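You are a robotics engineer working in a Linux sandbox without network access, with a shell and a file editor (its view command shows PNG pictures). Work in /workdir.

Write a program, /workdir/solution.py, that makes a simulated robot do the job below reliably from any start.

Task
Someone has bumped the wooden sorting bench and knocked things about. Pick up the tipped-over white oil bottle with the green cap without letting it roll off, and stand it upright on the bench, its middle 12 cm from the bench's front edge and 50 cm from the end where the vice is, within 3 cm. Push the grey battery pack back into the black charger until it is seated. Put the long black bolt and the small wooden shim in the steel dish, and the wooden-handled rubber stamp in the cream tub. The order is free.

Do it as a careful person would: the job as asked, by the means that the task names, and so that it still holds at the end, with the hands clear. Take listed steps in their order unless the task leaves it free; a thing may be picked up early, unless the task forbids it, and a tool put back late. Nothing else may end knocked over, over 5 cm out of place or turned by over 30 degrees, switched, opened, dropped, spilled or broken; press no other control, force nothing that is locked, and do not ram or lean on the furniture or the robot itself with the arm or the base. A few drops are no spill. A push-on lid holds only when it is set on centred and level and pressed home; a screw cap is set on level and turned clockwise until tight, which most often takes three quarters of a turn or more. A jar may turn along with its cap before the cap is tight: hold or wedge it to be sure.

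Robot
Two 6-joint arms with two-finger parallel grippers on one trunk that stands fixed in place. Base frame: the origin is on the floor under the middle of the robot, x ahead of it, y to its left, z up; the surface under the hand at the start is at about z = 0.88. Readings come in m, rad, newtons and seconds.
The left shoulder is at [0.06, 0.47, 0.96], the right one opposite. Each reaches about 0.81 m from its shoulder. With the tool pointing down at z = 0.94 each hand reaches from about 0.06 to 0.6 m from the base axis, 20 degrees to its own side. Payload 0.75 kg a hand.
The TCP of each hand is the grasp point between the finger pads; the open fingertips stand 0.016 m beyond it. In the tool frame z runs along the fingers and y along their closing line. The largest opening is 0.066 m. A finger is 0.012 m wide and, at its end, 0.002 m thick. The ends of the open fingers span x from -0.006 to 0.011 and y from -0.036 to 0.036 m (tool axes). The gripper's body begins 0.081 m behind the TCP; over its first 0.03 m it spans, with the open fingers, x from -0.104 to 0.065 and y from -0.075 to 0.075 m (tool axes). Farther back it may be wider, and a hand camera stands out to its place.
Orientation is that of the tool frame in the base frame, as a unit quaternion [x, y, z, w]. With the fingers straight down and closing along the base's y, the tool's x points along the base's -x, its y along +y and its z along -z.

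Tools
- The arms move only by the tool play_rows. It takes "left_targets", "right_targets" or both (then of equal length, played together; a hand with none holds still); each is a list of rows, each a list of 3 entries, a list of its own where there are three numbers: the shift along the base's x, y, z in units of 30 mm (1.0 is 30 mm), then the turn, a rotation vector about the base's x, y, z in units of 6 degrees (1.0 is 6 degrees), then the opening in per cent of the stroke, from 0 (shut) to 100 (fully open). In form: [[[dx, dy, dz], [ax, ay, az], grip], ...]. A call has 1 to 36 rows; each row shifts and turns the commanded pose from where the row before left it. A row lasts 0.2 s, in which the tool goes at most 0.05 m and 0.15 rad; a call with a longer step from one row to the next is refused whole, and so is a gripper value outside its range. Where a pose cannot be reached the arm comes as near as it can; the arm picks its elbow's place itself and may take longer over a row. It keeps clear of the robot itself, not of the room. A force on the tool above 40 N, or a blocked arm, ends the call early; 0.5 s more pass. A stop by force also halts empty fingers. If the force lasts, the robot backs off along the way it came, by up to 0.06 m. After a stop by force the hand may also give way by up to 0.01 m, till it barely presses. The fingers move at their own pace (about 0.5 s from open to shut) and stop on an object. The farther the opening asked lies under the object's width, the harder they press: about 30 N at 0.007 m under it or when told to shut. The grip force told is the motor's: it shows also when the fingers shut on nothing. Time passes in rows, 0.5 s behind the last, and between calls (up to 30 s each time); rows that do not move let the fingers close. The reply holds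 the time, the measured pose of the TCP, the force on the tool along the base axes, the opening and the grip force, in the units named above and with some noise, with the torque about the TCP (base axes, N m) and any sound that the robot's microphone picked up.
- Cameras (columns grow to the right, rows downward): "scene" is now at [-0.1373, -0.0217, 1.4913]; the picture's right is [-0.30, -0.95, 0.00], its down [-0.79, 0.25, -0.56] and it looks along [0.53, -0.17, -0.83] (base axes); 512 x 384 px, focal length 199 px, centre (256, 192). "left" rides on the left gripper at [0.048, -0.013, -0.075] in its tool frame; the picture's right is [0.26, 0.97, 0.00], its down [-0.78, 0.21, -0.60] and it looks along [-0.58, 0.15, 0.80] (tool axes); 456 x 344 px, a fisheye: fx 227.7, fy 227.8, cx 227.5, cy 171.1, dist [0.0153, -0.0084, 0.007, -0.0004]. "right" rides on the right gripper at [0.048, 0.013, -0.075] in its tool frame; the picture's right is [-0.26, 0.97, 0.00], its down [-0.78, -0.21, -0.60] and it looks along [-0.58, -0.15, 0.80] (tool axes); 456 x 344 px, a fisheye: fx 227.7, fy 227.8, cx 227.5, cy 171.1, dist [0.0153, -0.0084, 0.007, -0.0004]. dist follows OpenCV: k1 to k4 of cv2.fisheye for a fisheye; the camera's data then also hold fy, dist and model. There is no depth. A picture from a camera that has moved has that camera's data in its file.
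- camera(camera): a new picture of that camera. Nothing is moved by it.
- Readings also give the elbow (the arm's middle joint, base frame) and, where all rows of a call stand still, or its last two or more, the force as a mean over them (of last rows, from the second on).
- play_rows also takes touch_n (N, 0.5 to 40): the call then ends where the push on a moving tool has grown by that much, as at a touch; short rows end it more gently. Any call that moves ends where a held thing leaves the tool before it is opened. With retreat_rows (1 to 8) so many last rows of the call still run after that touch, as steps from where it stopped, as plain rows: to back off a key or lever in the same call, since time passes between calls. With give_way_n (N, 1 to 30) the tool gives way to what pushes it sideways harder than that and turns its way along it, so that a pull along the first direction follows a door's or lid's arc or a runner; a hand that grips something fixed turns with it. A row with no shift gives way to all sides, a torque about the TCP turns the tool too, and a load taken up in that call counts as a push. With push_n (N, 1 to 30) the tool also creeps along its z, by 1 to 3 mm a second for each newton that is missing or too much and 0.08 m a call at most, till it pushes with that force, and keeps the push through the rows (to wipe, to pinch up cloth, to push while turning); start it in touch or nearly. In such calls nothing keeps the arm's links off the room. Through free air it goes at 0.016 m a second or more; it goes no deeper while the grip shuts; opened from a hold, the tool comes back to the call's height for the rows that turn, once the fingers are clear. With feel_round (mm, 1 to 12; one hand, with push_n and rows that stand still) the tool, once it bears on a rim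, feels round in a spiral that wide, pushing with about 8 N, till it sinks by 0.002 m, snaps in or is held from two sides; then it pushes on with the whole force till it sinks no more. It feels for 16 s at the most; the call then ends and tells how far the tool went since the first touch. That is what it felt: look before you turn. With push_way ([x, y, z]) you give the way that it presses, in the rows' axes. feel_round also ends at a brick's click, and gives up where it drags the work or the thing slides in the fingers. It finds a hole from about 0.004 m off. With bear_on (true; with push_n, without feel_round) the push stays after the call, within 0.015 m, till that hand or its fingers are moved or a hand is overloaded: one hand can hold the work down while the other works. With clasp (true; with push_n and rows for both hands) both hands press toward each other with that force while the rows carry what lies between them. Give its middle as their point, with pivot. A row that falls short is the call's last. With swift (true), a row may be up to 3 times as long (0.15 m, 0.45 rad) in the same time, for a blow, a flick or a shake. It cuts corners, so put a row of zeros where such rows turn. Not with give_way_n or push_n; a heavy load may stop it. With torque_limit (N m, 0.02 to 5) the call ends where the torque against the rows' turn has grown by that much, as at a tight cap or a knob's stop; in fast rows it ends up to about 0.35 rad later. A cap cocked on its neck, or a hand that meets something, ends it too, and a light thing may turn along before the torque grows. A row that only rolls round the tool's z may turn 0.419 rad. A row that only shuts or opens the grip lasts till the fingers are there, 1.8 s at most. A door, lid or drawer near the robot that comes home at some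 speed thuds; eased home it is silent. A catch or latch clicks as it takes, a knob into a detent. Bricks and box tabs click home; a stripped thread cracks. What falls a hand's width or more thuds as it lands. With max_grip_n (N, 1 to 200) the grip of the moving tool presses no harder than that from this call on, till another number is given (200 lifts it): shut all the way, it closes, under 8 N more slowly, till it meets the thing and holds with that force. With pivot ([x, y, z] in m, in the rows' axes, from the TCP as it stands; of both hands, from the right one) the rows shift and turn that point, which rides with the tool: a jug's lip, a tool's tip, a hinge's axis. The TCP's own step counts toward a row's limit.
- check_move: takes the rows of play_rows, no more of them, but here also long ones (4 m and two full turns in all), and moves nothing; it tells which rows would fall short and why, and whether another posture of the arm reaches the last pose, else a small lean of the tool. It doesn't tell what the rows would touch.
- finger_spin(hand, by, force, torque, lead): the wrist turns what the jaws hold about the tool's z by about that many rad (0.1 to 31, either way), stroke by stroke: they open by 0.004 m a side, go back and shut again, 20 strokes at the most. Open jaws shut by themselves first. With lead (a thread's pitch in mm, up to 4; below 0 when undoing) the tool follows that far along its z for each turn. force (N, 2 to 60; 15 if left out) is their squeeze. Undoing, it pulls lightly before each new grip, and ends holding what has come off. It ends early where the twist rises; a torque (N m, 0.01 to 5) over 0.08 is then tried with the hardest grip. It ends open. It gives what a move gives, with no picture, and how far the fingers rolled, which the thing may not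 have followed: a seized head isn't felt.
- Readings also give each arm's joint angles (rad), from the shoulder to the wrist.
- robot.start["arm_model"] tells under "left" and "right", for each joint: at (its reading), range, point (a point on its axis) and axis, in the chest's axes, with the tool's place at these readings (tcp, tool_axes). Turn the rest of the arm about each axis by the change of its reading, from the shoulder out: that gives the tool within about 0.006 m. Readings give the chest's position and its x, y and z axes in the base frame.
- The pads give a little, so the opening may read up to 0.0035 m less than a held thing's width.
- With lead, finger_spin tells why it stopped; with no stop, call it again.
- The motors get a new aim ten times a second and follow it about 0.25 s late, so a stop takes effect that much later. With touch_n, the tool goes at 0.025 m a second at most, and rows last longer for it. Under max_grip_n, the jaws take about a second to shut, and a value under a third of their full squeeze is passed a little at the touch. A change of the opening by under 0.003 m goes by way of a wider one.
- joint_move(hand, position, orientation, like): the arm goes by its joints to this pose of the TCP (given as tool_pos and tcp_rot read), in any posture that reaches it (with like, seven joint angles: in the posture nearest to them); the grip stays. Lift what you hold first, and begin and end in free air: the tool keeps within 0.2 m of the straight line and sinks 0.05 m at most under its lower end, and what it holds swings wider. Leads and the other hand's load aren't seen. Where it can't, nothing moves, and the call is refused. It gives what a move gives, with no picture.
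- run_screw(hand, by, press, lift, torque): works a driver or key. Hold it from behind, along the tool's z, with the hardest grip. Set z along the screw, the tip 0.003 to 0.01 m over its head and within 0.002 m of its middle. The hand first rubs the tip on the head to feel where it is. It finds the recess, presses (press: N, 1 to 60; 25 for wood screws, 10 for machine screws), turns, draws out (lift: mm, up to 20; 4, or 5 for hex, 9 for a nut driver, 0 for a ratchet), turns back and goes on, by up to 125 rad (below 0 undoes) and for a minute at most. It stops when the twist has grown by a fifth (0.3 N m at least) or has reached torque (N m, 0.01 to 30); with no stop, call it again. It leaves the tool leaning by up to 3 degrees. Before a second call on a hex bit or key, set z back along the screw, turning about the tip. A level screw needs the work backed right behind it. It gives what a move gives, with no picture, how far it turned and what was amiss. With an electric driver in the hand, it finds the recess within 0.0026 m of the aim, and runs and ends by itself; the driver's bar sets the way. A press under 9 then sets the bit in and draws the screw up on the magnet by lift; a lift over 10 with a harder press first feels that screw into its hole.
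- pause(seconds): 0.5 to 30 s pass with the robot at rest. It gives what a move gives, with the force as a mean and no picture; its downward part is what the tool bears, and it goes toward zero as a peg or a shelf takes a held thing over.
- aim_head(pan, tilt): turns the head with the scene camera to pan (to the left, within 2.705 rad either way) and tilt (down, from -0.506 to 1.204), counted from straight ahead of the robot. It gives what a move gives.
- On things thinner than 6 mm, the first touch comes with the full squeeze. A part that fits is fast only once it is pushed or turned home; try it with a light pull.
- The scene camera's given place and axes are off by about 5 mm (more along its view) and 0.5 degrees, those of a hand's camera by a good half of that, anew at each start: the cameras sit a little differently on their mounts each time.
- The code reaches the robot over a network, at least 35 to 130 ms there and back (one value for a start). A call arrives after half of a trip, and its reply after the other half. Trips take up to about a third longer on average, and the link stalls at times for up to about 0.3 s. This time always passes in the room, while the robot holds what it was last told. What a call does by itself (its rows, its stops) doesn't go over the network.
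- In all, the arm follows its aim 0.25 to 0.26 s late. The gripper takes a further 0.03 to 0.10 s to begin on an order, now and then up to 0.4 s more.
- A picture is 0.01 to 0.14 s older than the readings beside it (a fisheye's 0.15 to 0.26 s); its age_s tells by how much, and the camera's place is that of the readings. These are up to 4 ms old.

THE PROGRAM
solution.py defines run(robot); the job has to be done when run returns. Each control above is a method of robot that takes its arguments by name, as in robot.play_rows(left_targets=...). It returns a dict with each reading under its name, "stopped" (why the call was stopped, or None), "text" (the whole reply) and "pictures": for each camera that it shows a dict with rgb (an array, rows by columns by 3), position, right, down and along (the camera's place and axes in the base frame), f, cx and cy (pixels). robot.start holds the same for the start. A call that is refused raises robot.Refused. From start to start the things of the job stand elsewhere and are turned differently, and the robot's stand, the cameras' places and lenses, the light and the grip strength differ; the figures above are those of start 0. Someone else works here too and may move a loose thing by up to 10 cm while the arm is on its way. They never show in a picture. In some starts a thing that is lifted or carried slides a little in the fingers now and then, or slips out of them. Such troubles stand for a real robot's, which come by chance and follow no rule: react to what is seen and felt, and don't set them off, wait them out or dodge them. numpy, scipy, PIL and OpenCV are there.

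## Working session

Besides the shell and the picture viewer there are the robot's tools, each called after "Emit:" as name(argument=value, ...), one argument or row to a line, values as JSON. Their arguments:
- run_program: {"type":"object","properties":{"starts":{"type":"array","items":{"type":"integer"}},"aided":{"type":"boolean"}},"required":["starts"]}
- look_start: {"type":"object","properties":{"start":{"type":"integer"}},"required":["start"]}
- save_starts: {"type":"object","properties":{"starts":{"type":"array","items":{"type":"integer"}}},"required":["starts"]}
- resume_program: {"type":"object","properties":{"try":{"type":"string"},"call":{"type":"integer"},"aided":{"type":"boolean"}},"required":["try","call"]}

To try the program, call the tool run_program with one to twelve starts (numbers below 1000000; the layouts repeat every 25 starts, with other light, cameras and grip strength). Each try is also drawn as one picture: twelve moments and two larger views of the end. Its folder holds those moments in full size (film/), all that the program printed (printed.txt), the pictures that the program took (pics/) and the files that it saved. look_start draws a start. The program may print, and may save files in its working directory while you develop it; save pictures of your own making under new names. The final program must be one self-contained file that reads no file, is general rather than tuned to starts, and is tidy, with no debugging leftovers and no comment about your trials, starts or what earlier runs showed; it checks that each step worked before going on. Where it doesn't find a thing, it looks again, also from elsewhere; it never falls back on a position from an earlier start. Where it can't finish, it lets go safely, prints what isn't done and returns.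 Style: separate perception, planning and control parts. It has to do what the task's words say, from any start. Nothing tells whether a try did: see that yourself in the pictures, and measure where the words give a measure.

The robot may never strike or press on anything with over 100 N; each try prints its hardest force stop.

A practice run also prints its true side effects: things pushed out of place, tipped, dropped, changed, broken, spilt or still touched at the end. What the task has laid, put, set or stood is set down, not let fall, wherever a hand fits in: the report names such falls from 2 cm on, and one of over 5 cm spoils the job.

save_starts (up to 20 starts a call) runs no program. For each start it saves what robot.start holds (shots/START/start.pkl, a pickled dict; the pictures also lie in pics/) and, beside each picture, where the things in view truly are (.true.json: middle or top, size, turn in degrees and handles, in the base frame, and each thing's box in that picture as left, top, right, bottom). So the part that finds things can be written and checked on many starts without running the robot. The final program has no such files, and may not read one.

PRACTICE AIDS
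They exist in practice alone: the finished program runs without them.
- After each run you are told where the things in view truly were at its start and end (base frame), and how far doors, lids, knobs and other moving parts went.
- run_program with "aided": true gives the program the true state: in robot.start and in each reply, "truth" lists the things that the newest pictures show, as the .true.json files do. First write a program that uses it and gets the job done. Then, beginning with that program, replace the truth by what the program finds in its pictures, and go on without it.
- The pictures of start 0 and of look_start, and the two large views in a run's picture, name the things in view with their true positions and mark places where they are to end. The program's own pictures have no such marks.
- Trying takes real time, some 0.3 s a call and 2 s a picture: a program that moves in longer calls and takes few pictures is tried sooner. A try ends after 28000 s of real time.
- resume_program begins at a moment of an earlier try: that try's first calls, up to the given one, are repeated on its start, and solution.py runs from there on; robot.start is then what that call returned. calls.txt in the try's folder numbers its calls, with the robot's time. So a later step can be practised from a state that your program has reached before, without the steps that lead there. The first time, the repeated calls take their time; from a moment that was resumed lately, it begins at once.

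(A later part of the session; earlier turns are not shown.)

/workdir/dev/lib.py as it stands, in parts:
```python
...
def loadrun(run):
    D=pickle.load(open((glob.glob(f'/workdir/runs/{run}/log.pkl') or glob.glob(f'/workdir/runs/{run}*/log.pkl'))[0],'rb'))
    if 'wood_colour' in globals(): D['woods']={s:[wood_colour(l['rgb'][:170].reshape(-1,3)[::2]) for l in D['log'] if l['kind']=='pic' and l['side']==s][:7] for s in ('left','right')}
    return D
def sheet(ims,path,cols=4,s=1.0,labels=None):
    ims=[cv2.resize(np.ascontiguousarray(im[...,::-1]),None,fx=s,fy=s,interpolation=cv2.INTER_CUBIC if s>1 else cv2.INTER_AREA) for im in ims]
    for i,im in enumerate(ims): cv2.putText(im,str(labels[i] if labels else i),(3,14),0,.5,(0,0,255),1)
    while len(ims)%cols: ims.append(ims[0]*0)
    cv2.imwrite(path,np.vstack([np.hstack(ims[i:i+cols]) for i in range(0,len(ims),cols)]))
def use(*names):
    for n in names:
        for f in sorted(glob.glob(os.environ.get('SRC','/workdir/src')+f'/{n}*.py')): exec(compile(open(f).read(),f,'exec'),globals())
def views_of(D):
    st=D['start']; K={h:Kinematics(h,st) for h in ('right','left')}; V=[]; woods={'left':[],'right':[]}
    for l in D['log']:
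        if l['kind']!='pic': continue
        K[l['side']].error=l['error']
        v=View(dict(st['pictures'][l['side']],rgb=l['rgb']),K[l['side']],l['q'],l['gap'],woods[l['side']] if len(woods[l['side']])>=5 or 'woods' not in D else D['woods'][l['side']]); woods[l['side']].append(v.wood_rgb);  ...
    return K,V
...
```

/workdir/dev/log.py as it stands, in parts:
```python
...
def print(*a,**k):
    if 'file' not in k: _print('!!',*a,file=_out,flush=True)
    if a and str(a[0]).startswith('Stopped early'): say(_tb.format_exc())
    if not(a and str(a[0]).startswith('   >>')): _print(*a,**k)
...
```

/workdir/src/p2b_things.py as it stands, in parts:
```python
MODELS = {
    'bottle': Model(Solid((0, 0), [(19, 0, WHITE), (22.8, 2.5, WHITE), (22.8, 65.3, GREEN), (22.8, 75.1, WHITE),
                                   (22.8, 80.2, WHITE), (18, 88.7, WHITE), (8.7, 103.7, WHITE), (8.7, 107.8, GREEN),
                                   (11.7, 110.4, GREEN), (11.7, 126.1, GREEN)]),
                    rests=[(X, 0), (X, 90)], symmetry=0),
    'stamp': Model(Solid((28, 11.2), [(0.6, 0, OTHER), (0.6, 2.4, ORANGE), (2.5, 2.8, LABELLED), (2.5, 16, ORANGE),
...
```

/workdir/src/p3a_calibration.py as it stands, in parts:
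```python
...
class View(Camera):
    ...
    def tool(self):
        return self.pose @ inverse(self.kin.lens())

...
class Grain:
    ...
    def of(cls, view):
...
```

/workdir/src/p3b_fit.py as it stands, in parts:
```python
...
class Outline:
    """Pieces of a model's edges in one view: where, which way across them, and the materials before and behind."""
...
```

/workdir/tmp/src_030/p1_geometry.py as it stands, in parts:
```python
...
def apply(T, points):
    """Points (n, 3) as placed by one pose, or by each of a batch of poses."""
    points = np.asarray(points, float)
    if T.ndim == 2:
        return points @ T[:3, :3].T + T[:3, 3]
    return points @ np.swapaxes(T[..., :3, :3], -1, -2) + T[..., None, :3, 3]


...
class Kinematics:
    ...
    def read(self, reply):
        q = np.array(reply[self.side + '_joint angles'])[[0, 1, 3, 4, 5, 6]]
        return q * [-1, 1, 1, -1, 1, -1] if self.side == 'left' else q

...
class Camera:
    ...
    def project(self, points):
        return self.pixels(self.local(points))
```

```bash
cd /workdir; grep -n "plan stamp\|confirm tub\|inspect tub" runs/032_start413/trace.txt; cat > tmp/c.py <<'EOF'
exec(open('/workdir/dev/lib.py').read()); use('p0','p1','p2','p3')
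np.set_printoptions(precision=1)
D=loadrun('032_start413'); K,V=views_of(D); ims=[];labels=[]
for i in range(40,52):
    v=V[i]; P=v.log['poses']['tub']; t=[x for x in v.log['truth'] if 'tub' in x['name']]
    print(i,v.side if hasattr(v,'side') else v.kin.side,apply(P,MODELS['tub'].middle)*1e3,np.degrees(np.arctan2(P[1,0],P[0,0])).round(),t and (t[0]['centre'],t[0]['yaw']),'q2 %.2f'%v.q[2],v.tool[:3,3]*1e3)
    if i in(40,41,47,48,49,50,51):
        im=v.rgb.copy(); o=Outline.of(MODELS['tub'],P,v,[])
        for p in v.project(o.points): cv2.circle(im,tuple(p.round().astype(int)),1,(255,0,0),-1)
        ims.append(im); labels.append(i)
sheet(ims,'tmp/s.png',3,0.9,labels)
for l in D['log']:
    if 127<=l['call']<=143 and l['kind']=='follow': print(l['call'],l['q0'][2].round(2),l['q'][2].round(2),(K['right'].tool(l['q'])[:3,3]*1e3),(K['right'].tool(l['path'][-1])[:3,3]*1e3),l['reply']['right_wrist_force'])
EOF
python3 tmp/c.py
```

```text
54:   plan stamp right  cost 3.2 tilt 55 54 q2 2.40 0.74 open 53
55:[110 t=261] inspect tub right
58:   confirm tub 2.2 mm score 0.59
64:   plan stamp right  cost 3.2 tilt 55 55 q2 2.38 0.74 open 53
40 right [461.  152.4 909.1] 40.0 ([0.459, 0.157, 0.91], 38.0) q2 0.87 [448.8  93.5 991.9]
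41 right [461.  152.4 909.1] 40.0 ([0.459, 0.157, 0.91], 38.0) q2 0.83 [372.4 105.5 996.8]
42 right [461.7 152.8 909. ] 38.0 ([0.459, 0.157, 0.91], 38.0) q2 1.44 [ 417.9 -260.4  982.1]
43 right [461.7 152.8 909. ] 38.0 ([0.459, 0.157, 0.91], 38.0) q2 2.15 [ 390.6 -291.4  989. ]
44 right [461.7 152.8 909. ] 38.0 ([0.459, 0.157, 0.91], 38.0) q2 2.28 [ 392.6 -275.2 1007. ]
45 right [461.7 152.8 909. ] 38.0 ([0.459, 0.157, 0.91], 38.0) q2 2.37 [ 393.2 -274.3  947.8]
46 right [461.7 152.8 909. ] 38.0 ([0.459, 0.157, 0.91], 38.0) q2 2.35 [ 391.4 -273.   966.7]
47 right [470.6 158.6 909. ] 38.0 ([0.459, 0.157, 0.91], 38.0) q2 0.77 [ 448.5  127.5 1028.7]
48 right [476.7 163.6 909. ] 38.0 ([0.459, 0.157, 0.91], 38.0) q2 0.65 [ 455.7  132.9 1030.4]
49 right [476.3 163.9 909. ] 38.0 ([0.459, 0.157, 0.91], 38.0) q2 0.52 [ 460.2  138.3 1034.5]
50 right [476.3 163.9 909. ] 38.0 ([0.466, 0.159, 0.91], 42.0) q2 0.83 [463.2 119.  992.2]
51 right [467.9 154.5 909. ] 38.0 ([0.466, 0.159, 0.91], 42.0) q2 0.78 [410.3 111.4 995.3]
128 2.35 0.77 [ 448.3  127.4 1028.4] [ 448.1  127.9 1029.7] [0.2, -0.8, -2.2]
130 0.77 0.65 [ 455.5  132.5 1029.7] [ 456.   132.1 1032.4] [1.6, 0.9, -3.2]
132 0.65 0.52 [ 459.4  138.1 1036. ] [ 462.2  137.4 1032.4] [-14.8, -21.2, -10.0]
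134 0.52 0.54 [471.8 153.2 955.6] [471.9 153.3 961.4] [-0.9, -0.1, -4.9]
135 0.54 0.53 [472.6 154.2 959.1] [472.3 154.  960.4] [19.0, 28.2, 2.3]
136 0.53 0.53 [472.3 153.8 957.9] [472.3 154.  956.4] [-3.2, -2.8, -1.9]
139 0.53 0.52 [ 459.7  137.3 1055.1] [ 460.8  137.4 1034.7] [-12.9, -18.2, -9.5]
143 0.51 0.83 [462.7 118.8 993.2] [463.4 118.7 979.8] [9.0, 11.4, 0.7]
```

View /workdir/tmp/s.png

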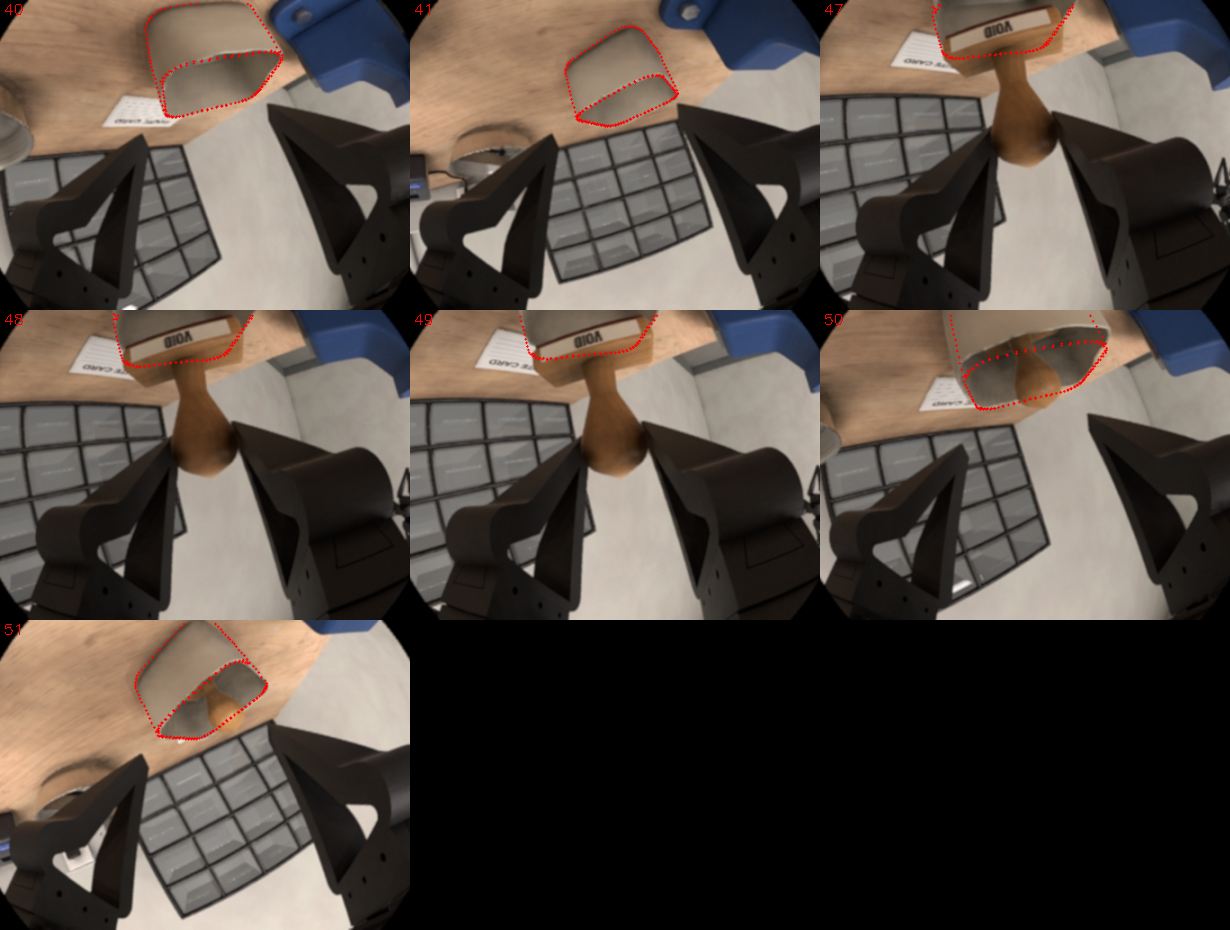

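```bash
cd /workdir; cp -r src tmp/src_032; wc -l src/*; cat src/p3c_track.py
```

```text
    17 src/p0_head.py
   217 src/p1_geometry.py
   240 src/p2a_solids.py
   116 src/p2b_things.py
   370 src/p3a_calibration.py
   300 src/p3b_fit.py
   176 src/p3c_track.py
   103 src/p4a_paths.py
   389 src/p4b_grasps.py
   170 src/p5_control.py
   592 src/p6_job.py
  2690 total
def stiffness_of(*spreads):
    """For refine: how far a thing may be expected to lie from a pose, along x, y and z and about them."""
    return np.diag(1 / np.array(spreads) ** 2)


UNTURNED = stiffness_of(0.02, 0.02, 1e-4, 1e-3, 1e-3, 0.01)
LOOSE = stiffness_of(0.02, 0.02, 0.008, 0.25, 0.25, 0.4)
STEADY = stiffness_of(0.0005, 0.0004, 0.0005, 0.005, 0.005, 0.005)
SLIDING = stiffness_of(0.003, 0.0004, 0.003, 0.005, 0.005, 0.005)
SWINGING = stiffness_of(0.002, 0.0004, 0.002, 0.005, 0.1, 0.005)


def fit_held(held, view, others):
    """A held thing as a picture shows it if it has clearly slid or swung between the pads; otherwise as it was.

    It is marked as doubtful if the picture fits neither. Of a thin thing too little shows to tell a small slide.
    """
    model, tool = MODELS[held.name], view.tool
    axes, down = np.kron(np.eye(2), tool[:3, :3]), unit(-tool[Z, :3] * [1, 0, 1])

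    def moved(slide, swing):
        return tool @ pose(turn(Y, swing), Gripper.PAD + slide) @ shifted(held.place, -Gripper.PAD)

    def pinched(place):
        return model.distance(apply(inverse(place) @ tool, Gripper.BETWEEN)).min() < 0

    def fit(seed, stiffness):
        score, place = fitted(model, [seed], [view], others, axes @ stiffness @ axes.T, pinched, (5, 3, 2, 1.5))
        if place is None:
            return -1.0, 0.0, None
        move = difference(inverse(tool) @ place @ inverse(held.place), np.eye(4))
        doubt = 6 * length(move[:3]) + (0.3 if model.slender else 1.0) * length(move[3:])
        return score - doubt - 0.03 * (stiffness is not STEADY), score, place

    fits = [fit(tool @ held.place, STEADY)]
    if held.width > 8 * MM or fits[0][1] < Tracker.SURE:
        fits += [fit(moved(slide * down, 0), SLIDING) for slide in (0, 0.005, 0.01, 0.016)]
        fits += [fit(moved(slide * down, swing), SWINGING) for slide in (0, 0.008) for swing in (-0.25, 0, 0.25)]
    best = max(fits, key=lambda found: found[0])
    if best[1] < Tracker.LIKELY:
        seeds = [moved(slide, swing) for slide in disc(0.044, 0.008)[:, [X, Z, Y]] if slide[Z] >= 0
                 for swing in np.arange(-1.5, 1.6, 0.25)]
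        seeds = sorted(filter(pinched, seeds), key=lambda seed: -resemblance(model, seed, view))
        fits += [fit(seed, SWINGING) for seed in seeds[:20]]
        best = max((found for found in fits if found[1] > Tracker.SURE), key=lambda found: found[1], default=best)
    _, score, place = best
    if score > Tracker.LIKELY and model.apart(place, tool @ held.place) > 2.5 * MM:
        held = replace(held, place=inverse(tool) @ place)
    return replace(held, doubtful=score < Tracker.LIKELY)


class Tracker:
    """Keeps the world's poses in step with the pictures, and notes what has gone missing.

    A thing that lies in another one is stowed: it is taken to move with its holder.
    """

    CERTAIN, SURE, LIKELY, DOUBTFUL = 0.55, 0.42, 0.34, 0.25
    WHOLE_BENCH = (0.0, -0.95), (0.48, -0.15)
    SHELVES = (0.0, 0.017, 0.047)  # heights at which a thing may lie: on the bench, the dish or the scale, the charger

    def __init__(self, world):
        self.world = world
        self.stowed, self.last_seen, self.false_alarms = {}, {}, Counter()

    def note(self, name, place):
        world = self.world
        self.forget(name)
        world.poses[name] = self.last_seen[name] = place
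        for other, (holder, relative) in self.stowed.items():
            if holder == name:
                world.poses[other] = place @ relative
        holder = world.holder(name, place)
        if holder:
            self.stowed[name] = holder, inverse(world.poses[holder]) @ place

    def forget(self, name):
        for table in (self.world.poses, self.world.lost, self.stowed):
            table.pop(name, None)

    def lose(self, name, middle):
        self.forget(name)
        self.world.lost[name] = middle

    def join(self, whole, base, part):
        """From now on, take two things as one."""
        place = self.world.poses[base]
        self.forget(base), self.forget(part)
        self.note(whole, place)

    def _search(self, views, around=None, reach=0.15, without=None):
        world = self.world.changed(without, None)
        low, high = self.WHOLE_BENCH
        if around is not None:
            low, high = apply(inverse(world.bench), around)[:2] + [[-reach], [reach]]
        return Search(views, world, *np.clip([low, high], [[0, -1.1], [0.05, -1.05]], [[0.47, -0.05], [0.52, 0]]))

    def search(self, views, around=None):
        """Seek the missing things, the large ones first: round a point, or on the whole bench."""
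        search = self._search(views, around)
        for name in sorted(self.world.lost, key=lambda name: -MODELS[name].half.prod()):
            model, former = MODELS[name], self.last_seen.get(name)
            best = self._find(name, search, views, model.rests, False)
            for rests in [shifted(np.array(model.rests), height * UP) for height in self.SHELVES] + [leaning(model)]:
                if best[0] < self.CERTAIN and former is not None:
                    score, place = self._find(name, search, views, rests, True)
                    best = (score, place) if score > best[0] + 0.02 else best
            if best[0] > self.SURE:
                self.false_alarms[name] += former is not None and model.apart(best[1], former) < 6 * MM
                self.note(name, best[1])

    def _find(self, name, search, views, rests, propped):
        """The best (agreement, pose) of a thing that lies free, or else propped on or against another one.

        In the open it has to show as a whole: a piece of a cord or of a dark frame looks like a bolt.
        """
        model, world, others = MODELS[name], self.world, self.world.bodies()

        def possible(place):
            room, holder = world.distance(apply(place, model.points)), world.holder(name, place)
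            borne = model.footing(place) > FLOORS[holder] - 7 * MM if holder else not propped or room.min() < 5 * MM
            return borne and (room < (-MM if propped else 3 * MM)).mean() < 0.25

        def credit(place):
            if world.holder(name, place):
                return possible(place) and min(sum(sight_value(model, place, view, others) for view in views) / 0.6, 1)
            return possible(place) and entirety(model, place, views, others)

        seeds = search.seeds(model, 8, possible, rests) + ([self.last_seen[name]] if name in self.last_seen else [])
        best = (0.0, None) if propped else identified(model, seeds, views, others, model.unrest, credit)
        if best[0] < self.SURE:
            best = identified(model, seeds, views, others, LOOSE, credit)
        return best

    def confirm(self, name, views):
        """Refit a thing to views from several sides; if they, or the last of them, don't bear it out, it is missing."""
        model, others, known = MODELS[name], self.world.bodies([name]), self.world.poses[name]
        if name in self.stowed:
            holder = self.stowed[name][0]
            floor = BENCH_Z + FLOORS[holder]
            starts = [known] + (settled(model, known, floor) if model.slender else [])
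            seeds = [shifted(start, step) for start in starts for step in disc(0.012, 0.012)]
            seeds += self._search(views, self.world.middle(holder), 0.06, name).seeds(
                model, 6, lambda place: self.world.holder(name, place) == holder,
                shifted(np.array(model.rests), FLOORS[holder] * UP))
            score, place = identified(model, seeds, views, others, LOOSE,
                                      lambda place: apply(place, model.hull)[:, Z].min() > floor - 6 * MM)
        else:
            score, place = identified(model, [known], views, others, model.unrest)
        if score > (self.LIKELY if name in self.stowed else self.SURE) and not self._absent(name, place, views[-1]):
            self.note(name, place)
        else:
            self.lose(name, self.world.middle(name))

    def watch(self, view, focus=None):
        """Refit the thing in focus to one view, and any other that it shows out of place."""
        for name in [name for name in self.world.poses if name not in self.stowed or name == focus]:
            model, others, known = MODELS[name], self.world.bodies([name]), self.world.poses[name]
            absent = self._absent(name, known, view)
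            if name == focus or absent:
                (score, place), (freer_score, freer) = (
                    fitted(model, [known], [view], others, stiffness, reaches=(8, 5, 3, 2, 1.5))
                    for stiffness in (UNTURNED, model.unrest))
                if freer_score > max(score + 0.13, self.CERTAIN):
                    self.note(name, freer)
                elif score > self.SURE:
                    self.note(name, place)
                elif absent and (name == focus or max(score, freer_score) < self.DOUBTFUL):
                    self.lose(name, self.world.middle(name))

    def _absent(self, name, place, view):
        """Whether a view that should show a thing well does not; each false alarm makes this slower to say so."""
        model, others = MODELS[name], self.world.bodies([name])
        steep = unit(view.position - apply(place, model.middle))[Z] > 0.35
        return steep and sight_value(model, place, view, others) > 0.3 and \
            agreement(model, place, [view], others) < self.DOUBTFUL * 0.6 ** self.false_alarms[name]
```

```bash
cd /workdir; cat src/p3b_fit.py
```

```text
# ======================================================================================
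# Perception: finding the things
# ======================================================================================


def unhidden(points, eye, bodies):
    """Which points the eye sees past the given (shape, pose) bodies."""
    ways, far, seen = unit(eye - points), length(eye - points), np.ones(len(points), bool)
    for shape, place in bodies:
        middle, radius = apply(place, shape.middle), length(shape.half)
        along = ((middle - points) * ways).sum(-1)
        near = np.flatnonzero(seen & (length(points + np.clip(along, 0, far)[:, None] * ways - middle) < radius))
        if len(near):
            steps = along[near, None] + np.arange(-radius, radius, max(2.5 * MM, radius / 30))
            sight = points[near, None] + steps[..., None] * ways[near, None]
            between = (steps > 2 * MM) & (steps < far[near, None])
            seen[near] = ~(between & (shape.distance(apply(inverse(place), sight)) < -0.4 * MM)).any(1)
    return seen


def shown(view, points, bodies):
    visible = (sample(view.clear, view.project(points)) > 0) & (points[:, Z] > BENCH_Z - 2 * MM)
    visible[visible] = unhidden(points[visible], view.position, bodies)
    return visible


@dataclass
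class Outline:
    """Pieces of a model's edges in one view: where, which way across them, and the materials before and behind."""
    points: np.ndarray
    across: np.ndarray
    pixels: np.ndarray
    materials: np.ndarray

    @classmethod
    def of(cls, model, place, view, others):
        sight = unit(apply(inverse(place), view.position) - model.edge_points)
        facing = np.einsum('eij,ej->ei', model.edge_normals, sight)
        rim = (facing[:, 0] > 0) != (facing[:, 1] > 0)
        pick = np.flatnonzero(rim | (model.edge_marked & (facing.min(1) > 0.2)))
        rim, sight, facing, materials = rim[pick], sight[pick], facing[pick], model.edge_materials[pick]
        across = np.cross(model.edge_ways[pick], sight)
        outward = np.where(rim[:, None], model.edge_normals[pick].sum(1),
                           np.diff(model.edge_inward[pick], axis=1)[:, 0])
        across *= np.sign((across * outward).sum(-1))[:, None]
        materials[rim, 0], materials[rim, 1] = materials[rim, facing[rim].argmax(1)], OTHER
        points = apply(place, model.edge_points[pick])
        pixels = length(across) / length(points - view.position) * view.focal[0]
        keep = shown(view, points, [(model, place)] + others) & (pixels > 0.2)
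        return cls(points[keep], unit(across[keep]) @ place[:3, :3].T, np.minimum(pixels[keep], 5), materials[keep])

    def measure(self, view, reach):
        """How far across each piece the picture's edge lies, how marked it is (0 to 1), and a pixel's size."""
        pixel = length(self.points - view.position) / view.focal[0]
        half = int(np.clip(reach / pixel.mean(), 2, 24)) + 4
        steps = np.arange(-half, half + 1)
        spots = view.project(self.points[:, None] + (steps * pixel[:, None])[..., None] * self.across[:, None])
        rgb = sample(view.levelled, spots)
        contrast = length(rgb[:, 2:] - rgb[:, :-2])[:, 2:-2]
        sharp = contrast / (contrast + 10 + 0.08 * length(rgb[:, 3:-3]))
        likeness = view.likeness(spots[:, :, None], self.materials[:, None])
        change = likeness[..., 0] - likeness[..., 1]
        before, behind = change[:, :-6] + change[:, 1:-5], change[:, 5:-1] + change[:, 6:]
        same = (np.ptp(USUAL[self.materials], axis=1, keepdims=True) == 0) | (self.materials[:, :1] == OTHER)
        fitting = np.where(same, 0.4, 0.2 * likeness[:, 1:-5, 0] + 0.8 * np.clip((before - behind) / 2, 0, 1))
        clear = sample(view.clear, spots) > 0
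        crest = (contrast[:, 1:-1] >= contrast[:, :-2]) & (contrast[:, 1:-1] > contrast[:, 2:])
        marked = (sharp * (0.05 + fitting) * clear[:, :-6] * clear[:, 6:])[:, 1:-1] * crest
        best = np.argmax(marked * np.exp(-0.5 * (steps[4:-4] / (half - 3)) ** 2), 1)
        rows = np.arange(len(best))
        fine = np.clip(peak(contrast[rows, best + np.arange(3)[:, None]]), -0.5, 0.5)
        return (steps[4:-4][best] + fine) * pixel, marked[rows, best], pixel


def refine(model, place, views, others, stiffness, reaches):
    """Move a model onto its edges in the views. stiffness (6 x 6) ties its middle and axes to the given pose."""
    centred = pose(p=model.middle)
    first = place = place @ centred
    for reach in reaches:
        slopes, misses, spreads, weights = [], [], [], []
        for view in views:
            outline = Outline.of(model, place @ inverse(centred), view, others)
            if len(outline.points) > 3:
                miss, marked, pixel = outline.measure(view, reach)
                weight = np.minimum(marked / 0.35, 1) ** 2 * outline.pixels
                slopes.append(np.c_[outline.across, np.cross(outline.points - place[:3, 3], outline.across)])
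                misses.append(miss), spreads.append(0.5 * pixel + 0.25 * MM)
                weights.append(weight * min(0.1, 25 / outline.pixels.sum()))
        if not slopes:
            break
        slope, miss, spread, weight = map(np.concatenate, (slopes, misses, spreads, weights))
        step, offset = np.zeros(6), difference(place, first)
        for tolerance in np.linspace(reach / 2, reach / 8, 4):
            trust = weight / spread ** 2 / (1 + ((miss - slope @ step) / np.maximum(tolerance, spread)) ** 2) ** 2
            step = np.linalg.solve((slope.T * trust) @ slope + stiffness, (slope.T * trust) @ miss - stiffness @ offset)
        place = nudged(place, step)
    return place @ inverse(centred)


def visible_faces(model, place, view, others, most=250):
    """Points, materials and sizes in pixels of the model's faces that the view shows, and their share of its front."""
    sight = apply(inverse(place), view.position) - model.face_points
    size = model.face_areas * (model.face_normals * sight).sum(-1) / length(sight) ** 3 * view.focal[0] ** 2
    pick = np.flatnonzero((size > 0) & (model.face_materials != OTHER))
    stride = len(pick) // most + 1
    pick = pick[::stride]
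    points = apply(place, model.face_points[pick])
    front = unhidden(points, view.position, [(model, place)])
    keep = front & shown(view, points, others)
    size = size[pick] * stride
    return points[keep], model.face_materials[pick[keep]], size[keep], size[keep].sum() / (size[front].sum() + 1e-9)


def sight_value(model, place, view, others):
    """How much a view tells about a thing at this place: about 1 for the whole of it from 0.2 m."""
    far = length(apply(place, model.middle) - view.position)
    return visible_faces(model, place, view, others, 60)[3] ** 1.5 * min(1.5, (0.2 / far) ** 1.5)


def entirety(model, place, views, others):
    """How plainly the views show both ends of a thing, and show a rod ending there: 0 to 1."""
    axis = np.argmax(model.half * (np.abs(place[Z, :3]) < 0.7))
    upper = model.face_points[(model.face_normals @ place[Z, :3] > 0.3) & (model.face_areas > 1e-6)]
    order, count = np.argsort(upper[:, axis]), max(len(upper) // 5, 1)
    ends = apply(place, upper[np.r_[order[:count], order[-count:]]])
    seen = np.any([shown(view, ends, others) for view in views], 0).reshape(2, -1).mean(1).min()
    runs_on = np.zeros(2)
    if model.slender and not model.symmetry:
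        reach = np.outer([1, -1], model.half[axis] + np.array([4, 6, 8]) * MM).reshape(-1, 1)
        beyond = apply(place, model.middle + reach * np.eye(3)[axis])
        sights = np.array([shown(view, beyond, others + [(model, place)]) / length(beyond - view.position) ** 2
                           for view in views])
        alike = np.array([view.likeness(view.project(beyond), model.face_materials[0]) for view in views])
        runs_on = (((alike * sights).sum(0) + 0.3) / (sights.sum(0) + 1)).reshape(2, -1).mean(1)
    return min(seen / 0.6, 1) * np.clip(1.05 - 1.5 * runs_on, 0, 1).prod()


def resemblance(model, place, view):
    """How many pixels have the colours that a thing would give them at this place, less those that have not."""
    points, materials, size, _ = visible_faces(model, place, view, [], 80)
    return (view.likeness(view.project(points), materials) - 0.35) @ size


def agreement(model, place, views, others):
    """How well the views bear out a thing at this place, by its colours and its edges on every side: about 0 to 1.

    Marks that show where they should count extra, since they tell which way round a plain box lies.
    """
    colours, sides, marks = np.zeros((2, OTHER)), np.zeros((2, 6)), np.zeros(2)
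    for view in views:
        points, materials, size, share = visible_faces(model, place, view, others)
        outline = Outline.of(model, place, view, others)
        if share < 0.1 or len(outline.points) < 4:
            continue
        pixels = view.project(points)
        likeness = view.likeness(pixels, materials)
        colours += [np.bincount(materials, part, OTHER) for part in (likeness * size, size)]
        for mark in model.marks:
            weights = size * (materials == mark.materials[-1])
            marks += [(likeness - view.likeness(pixels, mark.materials[0])) @ weights, weights.sum()]
        miss, marked, pixel = outline.measure(view, 2 * MM)
        support = np.clip(marked / 0.24 - 0.35, 0, 1) * np.exp(-0.5 * (miss / (pixel + 0.7 * MM)) ** 2)
        side = np.argmax(outline.across @ np.c_[place[:3, :3], -place[:3, :3]], 1)
        sides += [np.bincount(side, part, 6) for part in (support * outline.pixels, outline.pixels)]
    if not colours[1].any():
        return 0.0
    colour, edges = (np.exp(np.average(np.log((found + 0.1 * sought + 1e-9) / (1.1 * sought + 1e-9)),
                                       weights=sought ** 0.5))
                     for found, sought in (colours, sides))
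    return float(model.faint * np.sqrt(colour) * edges * (1 + 0.3 * marks[0] / (marks[1] + 200)))


class Search:
    """Proposes poses for things from the colours that the views agree on, in cells above a part of the bench.

    A view has no say about the cells in and beside known things that these hide from it.
    """

    CELL, LEVELS = 4 * MM, np.array([4, 11, 19, 28, 38, 50, 64, 85, 112]) * MM
    BORDER = 0.09

    def __init__(self, views, world, low, high):
        self.bench = bench = world.bench
        self.x, self.y = (np.arange(a - self.BORDER, b + self.BORDER, self.CELL) for a, b in zip(low, high))
        cells = apply(bench, self._cells(self.x, self.y)).astype(np.float32)
        things, beside = world.bodies()[len(FITTINGS):], np.zeros(cells.shape[:-1], bool)
        for model, place in things:
            beside |= (np.abs(apply(inverse(place), cells) - model.middle) < model.half + 0.02).all(-1)
        self.colours, self.weights = [], []
        for view in views:
            pixels = view.project(cells)
            seen = sample(view.clear, pixels) > 0
            seen[seen & beside] = unhidden(cells[seen & beside], view.position, things)
            self.colours.append(view.colours(pixels))
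            self.weights.append(seen / np.float32(0.02 + ((cells - view.position) ** 2).sum(-1)))
        self.total = sum(self.weights) + 2

    def _cells(self, x, y):
        return np.stack(np.broadcast_arrays(x[:, None], y, self.LEVELS[:, None, None]), -1)

    def _template(self, model, place):
        """Weights for the cells round a thing: positive in it, negative in a shell about it."""
        side = np.arange(-22, 23) * self.CELL
        points = apply(inverse(place), self._cells(side, side))
        distance = model.distance(points)
        if model.hollow:
            rim = np.abs(points[..., Z] - 2 * model.half[Z] + 4 * MM) < 7 * MM
            distance = np.where(rim, (points @ model.walls[:, :3].T + model.walls[:, 3]).max(-1), FAR)
        inside, shell = distance < 0.7 * MM, (distance > 4 * MM) & (distance < 14 * MM)
        return inside / max(inside.sum(), 1) - 0.8 * shell / shell.sum()

    def seeds(self, model, count, free, rests):
        """The likeliest poses of a model that lies in one of the given ways, among those that free accepts."""
        table = PALETTE.table[np.unique(USUAL[model.face_materials])].max(0) / np.float32(255)
        volume = sum(table[colours] * weights for colours, weights in zip(self.colours, self.weights)) / self.total
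        shape = [cv2.getOptimalDFTSize(n) for n in volume.shape[1:]]
        spectrum = fft.rfft2(np.float32(volume ** 2), shape)
        first = round(self.BORDER / self.CELL)
        found = []
        for rest in rests:
            upright = abs(rest[Z, Z]) > 0.99
            span = 2 * np.pi / (model.symmetry or np.inf) if upright else 2 * np.pi
            for yaw in np.arange(0, span + 1e-9, min(np.pi / 9, 0.012 / model.half.max())):
                place = pose(turn(Z, yaw)) @ rest
                kernel = fft.rfft2(np.float32(self._template(model, place)), shape)
                score = np.roll(fft.irfft2((spectrum * kernel.conj()).sum(0), shape), 22, (0, 1))
                score = score[first:len(self.x) - first, first:len(self.y) - first]
                for i, j in np.argwhere((score == cv2.dilate(score, np.ones((11, 11)))) & (score > 0.5 * score.max())):
                    found.append((score[i, j], self.bench @ shifted(place, [self.x[first + i], self.y[first + j], 0])))
        seeds = []
        for score, place in sorted(found, key=lambda pair: -pair[0]):
            if all(model.apart(place, seed) > 0.4 * model.half.max() for seed in seeds) and free(place):
                seeds.append(place)
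                if len(seeds) == count:
                    break
        return seeds


def best_views(model, place, views, others, count):
    values = np.array([sight_value(model, place, view, others) for view in views])
    return [views[i] for i in np.argsort(-values)[:count] if values[i] > 0.02]


def fitted(model, seeds, views, others, stiffness, credit=None, reaches=(12, 8, 5, 3, 2)):
    """The best pose that the seeds lead to, as (agreement, pose); credit weighs a pose from 0 to 1."""
    results = [(0.0, None)]
    for seed in seeds:
        chosen = best_views(model, seed, views, others, 7)
        place = refine(model, seed, chosen, others, stiffness, np.array(reaches) * MM)
        weight = credit(place) if credit else 1
        if weight:
            results.append((weight * agreement(model, place, chosen, others), place))
    return max(results, key=lambda result: result[0])


def settled(model, place, floor):
    """The poses on a floor into which a slender thing may settle from a place."""
    def heading(T):
        return np.arctan2(*T[[Y, X], np.argmax(model.half)])

    below = [*apply(place, model.middle)[:2], floor]
    return [pose(turn(Z, heading(place) - heading(rest)), below) @ rest for rest in model.rests]


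def leaning(model):
    """The ways in which a thing may stand on the bench and lean against something."""
    return [model.resting(turn(axis, angle) @ rest[:3, :3])
            for rest in model.rests for axis in (X, Y) for angle in (-0.45, 0.45)
            if model.symmetry or abs(rest[axis, Z]) < 0.5]


def lookalikes(model, place):
    """Poses that a fit could have mistaken for this one: slid a little, turned round, or lying on another side."""
    longest = place[:3, np.argmax(model.half * (np.abs(place[Z, :3]) < 0.7))]
    ways = [longest, -longest]
    if np.ptp(model.half[:2]) < 0.01:
        ways += [np.cross(UP, longest), np.cross(longest, UP)]
    poses = [shifted(place, 0.018 * way * [1, 1, 0]) for way in ways]
    below = [*apply(place, model.middle)[:2], BENCH_Z + model.footing(place)]
    for rest in model.rests:
        heading = np.arctan2(*(place[:3, :3] @ rest[:3, :3].T)[[Y, X], X])
        turned = pose(turn(Z, heading + np.arange(4) * np.pi / 2), below) @ rest
        poses += [other for other in turned
                  if np.abs(model.distance(apply(inverse(place) @ other, model.hull))).max() < 0.015]
    distinct = [place]
    for other in poses:
        if all(model.apart(other, known) > 0.01 for known in distinct):
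            distinct.append(other)
    return distinct[1:]


def identified(model, seeds, views, others, stiffness, credit=None):
    """As fitted, but also tried against the poses that look like the best one."""
    best = fitted(model, seeds, views, others, stiffness, credit)
    for _ in range(3):
        rival = fitted(model, lookalikes(model, best[1]), views, others, stiffness, credit) if best[0] else best
        if rival[0] < best[0] + 0.005:
            break
        best = rival
    return best
```

```bash
cd /workdir; cat src/p6_job.py | sed -n 1,330p
```

```text
# ======================================================================================
# The job
# ======================================================================================

BENCH_MIDDLE = np.array([0.25, -0.5, 0])


def upright(world, name):
    """Whether a box is on its base, if perhaps propped up by its cord."""
    return world.poses[name][Z, Z] > 0.8


class Task:
    """Bringing one thing to where it belongs; target names the thing that takes it, if there is one."""

    LOOKS_AT_TARGET, MAY_RELAY = 2, True

    def __init__(self, text, name, target=None):
        self.text, self.name, self.target = text, name, target
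        self.tries = 0

    def ready(self, world):
        return all(name in world.poses for name in (self.name, self.target) if name)

    def complete(self, world):
        return self.ready(world) and self.done(world)

    def perform(self, worker, arm, plan):
        worker.pick(arm, plan)
        worker.set_down(arm, self.goals, self.target)


class PutIn(Task):
    def goals(self, world):
        return goals_inside(world, self.name, self.target)

    def done(self, world):
        return world.holder(self.name, world.poses[self.name]) == self.target


class Stand(Task):
    SPOT = np.array([0.12, -0.50, 0])

    def goals(self, world):
        return goals_standing(world, self.name, apply(world.bench, self.SPOT))

    def done(self, world):
        off = world.middle(self.name) - apply(world.bench, self.SPOT)
        return world.poses[self.name][Z, Z] > 0.99 and length(off[:2]) < 0.023


class Roll(Task):
    """Rolling the charger over; place is where it lay on its side before it was first touched.

    It is never lifted: its cord would twist it in the fingers, and the battery's latch does not bear its weight.
    It settles by itself, so it is sought afresh.
    """

    MAY_RELAY = False

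    def __init__(self, text, name, place=None):
        super().__init__(text, name)
        self.place = place

    def perform(self, worker, arm, plan):
        goals = self.goals(worker.world)
        worker.grip(arm, plan)
        if self.place is None:
            self.place = goals.start
        worker.roll(arm, goals, plan.goal)
        worker.seek_afresh(self.name)


class SetRight(Roll):
    def goals(self, world):
        return goals_righted(world, self.name)

    def done(self, world):
        return upright(world, self.name)


class LayBack(Roll):
    def goals(self, world):
        return goals_laid_back(world, self.name, self.place)

    def done(self, world):
        offs = [difference(world.poses[self.name] @ point, self.place @ point)
                for point in pose(p=[0 * UP, 0.024 * UP])]
        return all(length(off[:3]) < 0.04 and length(off[3:]) < 0.42 for off in offs)


class Seat(Task):
    LOOKS_AT_TARGET = 3
    snapped = False

    def ready(self, world):
        return super().ready(world) and upright(world, self.target)

    def goals(self, world):
        return goals_seated(world, self.target)

    def perform(self, worker, arm, plan):
        self.snapped = False
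        worker.pick(arm, plan)
        self.snapped = worker.seat(arm, self.goals, self.target)

    def done(self, world):
        """The pictures must show it seated; once the latch has been heard, they need not be so exact."""
        place = inverse(world.poses[self.target]) @ world.poses[self.name]
        aside, above = (10 * MM, 6 * MM) if self.snapped else (5 * MM, 2.5 * MM)
        return place[Z, Z] > 0.97 and length(place[:2, 3] - SEAT[:2]) < aside and place[Z, 3] < SEAT[Z] + above


class Agenda:
    """The tasks of the job. A charger found on its side is set on its base for the battery, and then laid back."""

    def __init__(self):
        self.seat, self.righting = Seat('the battery seated in the charger', 'battery', 'charger'), None
        self.tasks = [PutIn('the bolt in the dish', 'bolt', 'dish'), PutIn('the shim in the dish', 'shim', 'dish'),
                      PutIn('the stamp in the tub', 'stamp', 'tub'), self.seat,
                      Stand('the bottle upright at its place', 'bottle')]

    def things(self):
        return list(dict.fromkeys(name for task in self.tasks for name in (task.name, task.target) if name))

    def revise(self, tracker):
        world = tracker.world
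        if self.righting is None and 'charger' in world.poses and not upright(world, 'charger'):
            self.righting = SetRight('the charger on its base', 'charger')
            self.tasks.append(self.righting)
        if self.righting and self.righting.place is not None and self.seat.complete(world):
            tracker.join('loaded charger', 'charger', 'battery')
            self.tasks = [task for task in self.tasks if task not in (self.seat, self.righting)]
            self.tasks.append(LayBack('the charger laid back as it was found', 'loaded charger', self.righting.place))


class Worker:
    """Looks, plans and moves, step by step, and checks each step before the next."""

    MOST_TRIES, MOST_STEPS = 8, 45

    def __init__(self, robot):
        self.robot, self.rng = robot, np.random.default_rng(1)
        self.arms = {side: Arm(robot, side) for side in ('left', 'right')}
        self.kinematics = [arm.kin for arm in self.arms.values()]
        self.calibration = Calibration(self.kinematics)
        self.world = self.tracker = None
        self.sought = set()

    # Moving about

    def floor(self):
        """How high to keep over the bench: missing things may stand anywhere."""
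        return max([MODELS[name].tallest for name in self.world.lost], default=0.0)

    def travel(self, arm, q, floor=0.0):
        path, room = route(self.world, arm.kin, arm.q, q, arm.gap, arm.load, max(floor, self.floor()))
        if room < 3 * MM:
            raise Setback('there is no free way')
        arm.correction = np.zeros(6)
        arm.follow(path, 0.022 if arm.held else 0.035)

    def rise(self, arm, height, way=UP):
        arm.follow(raised(arm.kin, arm.q, np.linspace(0, height, 6)[1:], way))

    def descend(self, arm, goal, short, way=UP):
        """From above a pose of the tool, come down until it is a little short of it."""
        height = max((arm.tool - goal)[:3, 3] @ way, short)
        path = raised(arm.kin, arm.posture(goal), np.linspace(height, short, 6), way)
        arm.follow(path, 0.01)

    def park(self, arm):
        rest = arm.kin.joints(pose(attitude(0.9 * arm.kin.sign, 0), [0.2, 0.66 * arm.kin.sign, 1.16]))
        if np.abs(arm.q - rest).max() > 0.2:
            if self.world:
                self.travel(arm, rest, 0.13)
            else:
                arm.follow(np.linspace(arm.q, rest, 20), 0.04)

    def employ(self, side):
        """An arm to work with; the other one gets out of the way."""
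        self.park(self.arms['left' if side == 'right' else 'right'])
        return self.arms[side]

    # Looking

    def look(self, arm, focus=None):
        view = arm.picture()
        if arm.held:
            arm.held = fit_held(arm.held, view, self.world.bodies())
            view.hide(arm.load)
        self.calibration.register(view)
        arm.correction = difference(view.tool, arm.kin.tool(arm.q))
        self.tracker.watch(view, focus)
        return view

    def tour(self, arm, postures, floor, look):
        """Pictures from those of the postures that the arm gets to."""
        views = []
        for q in postures:
            try:
                self.travel(arm, q, floor)
                views.append(look(arm))
            except Setback as setback:
                self.check_hold(arm)
                print(f'A look is left out: {setback}.')
        return views

    def sweep(self, look):
        """Pictures of the whole bench with both hands."""
        views = []
        for side, count in (('left', 9), ('right', 11)):
            arm = self.employ(side)
            arm.set_opening(MAX_GAP)
            views += self.tour(arm, survey_postures(self.world, arm, count, self.rng), 0.12, look)
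        return views

    def survey(self, names):
        """Find the bench, calibrate the arms and find the things."""
        for arm in self.arms.values():
            self.park(arm)
        for pan, tilt in ((-0.05, 0.8), (0.15, 0.9), (-0.25, 0.7)):
            self.robot.aim_head(pan=pan, tilt=tilt)
            rough = rough_bench(self.robot.camera(camera='scene')['pictures']['scene'])
            if rough is not None:
                break
        else:
            raise Setback('the bench is not in sight')
        self.world, views = World(rough), []
        for _ in range(3):
            views += self.sweep(Arm.picture)
            bench = measure_bench(views, rough) if self.calibration.solve(views) > 0.6 else None
            if bench is not None:
                break
        else:
            raise Setback('the edges of the bench cannot be measured')
        self.world = World(bench)
        self.world.lost = dict.fromkeys(names, apply(bench, BENCH_MIDDLE))
        self.tracker = Tracker(self.world)
        self.tracker.search(views)

    def nearest_arm(self, point):
        busy = [arm for arm in self.arms.values() if arm.held]
        return busy[0] if busy else self.employ(min(self.kinematics, key=lambda kin: length(kin.shoulder - point)).side)

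    def seek(self):
        """Find what is missing: first round where it was, then, with free hands, on the whole bench.

        A hand that holds something looks only once for each missing thing.
        """
        holding = any(arm.held for arm in self.arms.values())
        for name in list(self.world.lost):
            if name in self.world.lost and not (holding and name in self.sought):
                around = self.world.lost[name] * [1, 1, 0] + BENCH_Z * UP
                arm = self.nearest_arm(around)
                if not arm.held:
                    arm.set_opening(MAX_GAP)
                postures = lookouts(self.world, arm, around + disc(0.1, 0.033), name, 4, self.floor(), self.rng)
                views = self.tour(arm, postures, 0.0, self.look)
                if views:
                    self.tracker.search(views, around)
        self.sought = set(self.world.lost) if holding else set()
        if holding:
            return
        for _ in range(2):
            if self.world.lost:
                self.tracker.search(self.sweep(self.look))
        self.world.lost.clear()

    def seek_afresh(self, name):
        self.tracker.lose(name, self.world.middle(name))
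        self.seek()

    def look_at(self, arm, name, count, focus=None):
        """Pictures of a thing from close by and from several sides."""
        points = apply(self.world.poses[name], thinned(MODELS[name].hull, 0.025))
        postures = lookouts(self.world, arm, points, name, count, 0.03, self.rng)
        return self.tour(arm, postures, 0.03, lambda arm: self.look(arm, focus))

    def inspect(self, arm, name, count=2):
        """Measure a thing with an empty hand's camera."""
        arm.set_opening(MAX_GAP)
        views = self.look_at(arm, name, count)
        if views and name in self.world.poses:
            self.tracker.confirm(name, views)
        self.check_world()

    def check_world(self):
        if self.world.lost:
            raise Setback('the ' + ' and the '.join(self.world.lost) + ' is not where it was')

    def check_hold(self, arm):
        if arm.held and arm.gap < 0.3 * arm.held.width:
            name = arm.held.name
            self.tracker.lose(name, apply(arm.tool, arm.load.mean(0)))
            arm.held = None
            raise Setback(f'the {name} is no longer between the fingers')

    # Handling

    def grip(self, arm, plan):
        name, planned = plan.held.name, self.world.poses[plan.held.name]

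        def grasp():
            self.look(arm, name)
            self.check_world()
            if MODELS[name].apart(planned, self.world.poses[name]) > 5 * MM:
                raise Setback(f'the {name} has moved')
            return self.world.poses[name] @ inverse(plan.held.place)

        arm.set_opening(plan.opening)
        goal = planned @ inverse(plan.held.place)
        way = way_out(goal)
        self.travel(arm, raised(arm.kin, arm.kin.joints(goal), HOVER, way))
        self.descend(arm, grasp(), 4 * MM, way)
        goal = grasp()
        arm.settle(shifted(goal, 3 * MM * way), tolerance=1.5 * MM)
        arm.sink_to(goal)
        arm.set_opening(0.0)
        if not max(plan.held.width - 5 * MM, MM) < arm.gap < plan.held.width + 3 * MM:
            gap = arm.gap
            arm.set_opening(plan.opening)
            raise Setback(f'the fingers shut to {gap / MM:.0f} mm on the {name}')
        off = difference(inverse(arm.tool) @ self.world.poses[name], plan.held.place)
        arm.held = replace(plan.held, place=nudged(plan.held.place, off * [1, 0, 1, 0, 0, 0]))
        self.tracker.forget(name)

    def pick(self, arm, plan):
        self.grip(arm, plan)
        self.rise(arm, 0.022)
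```

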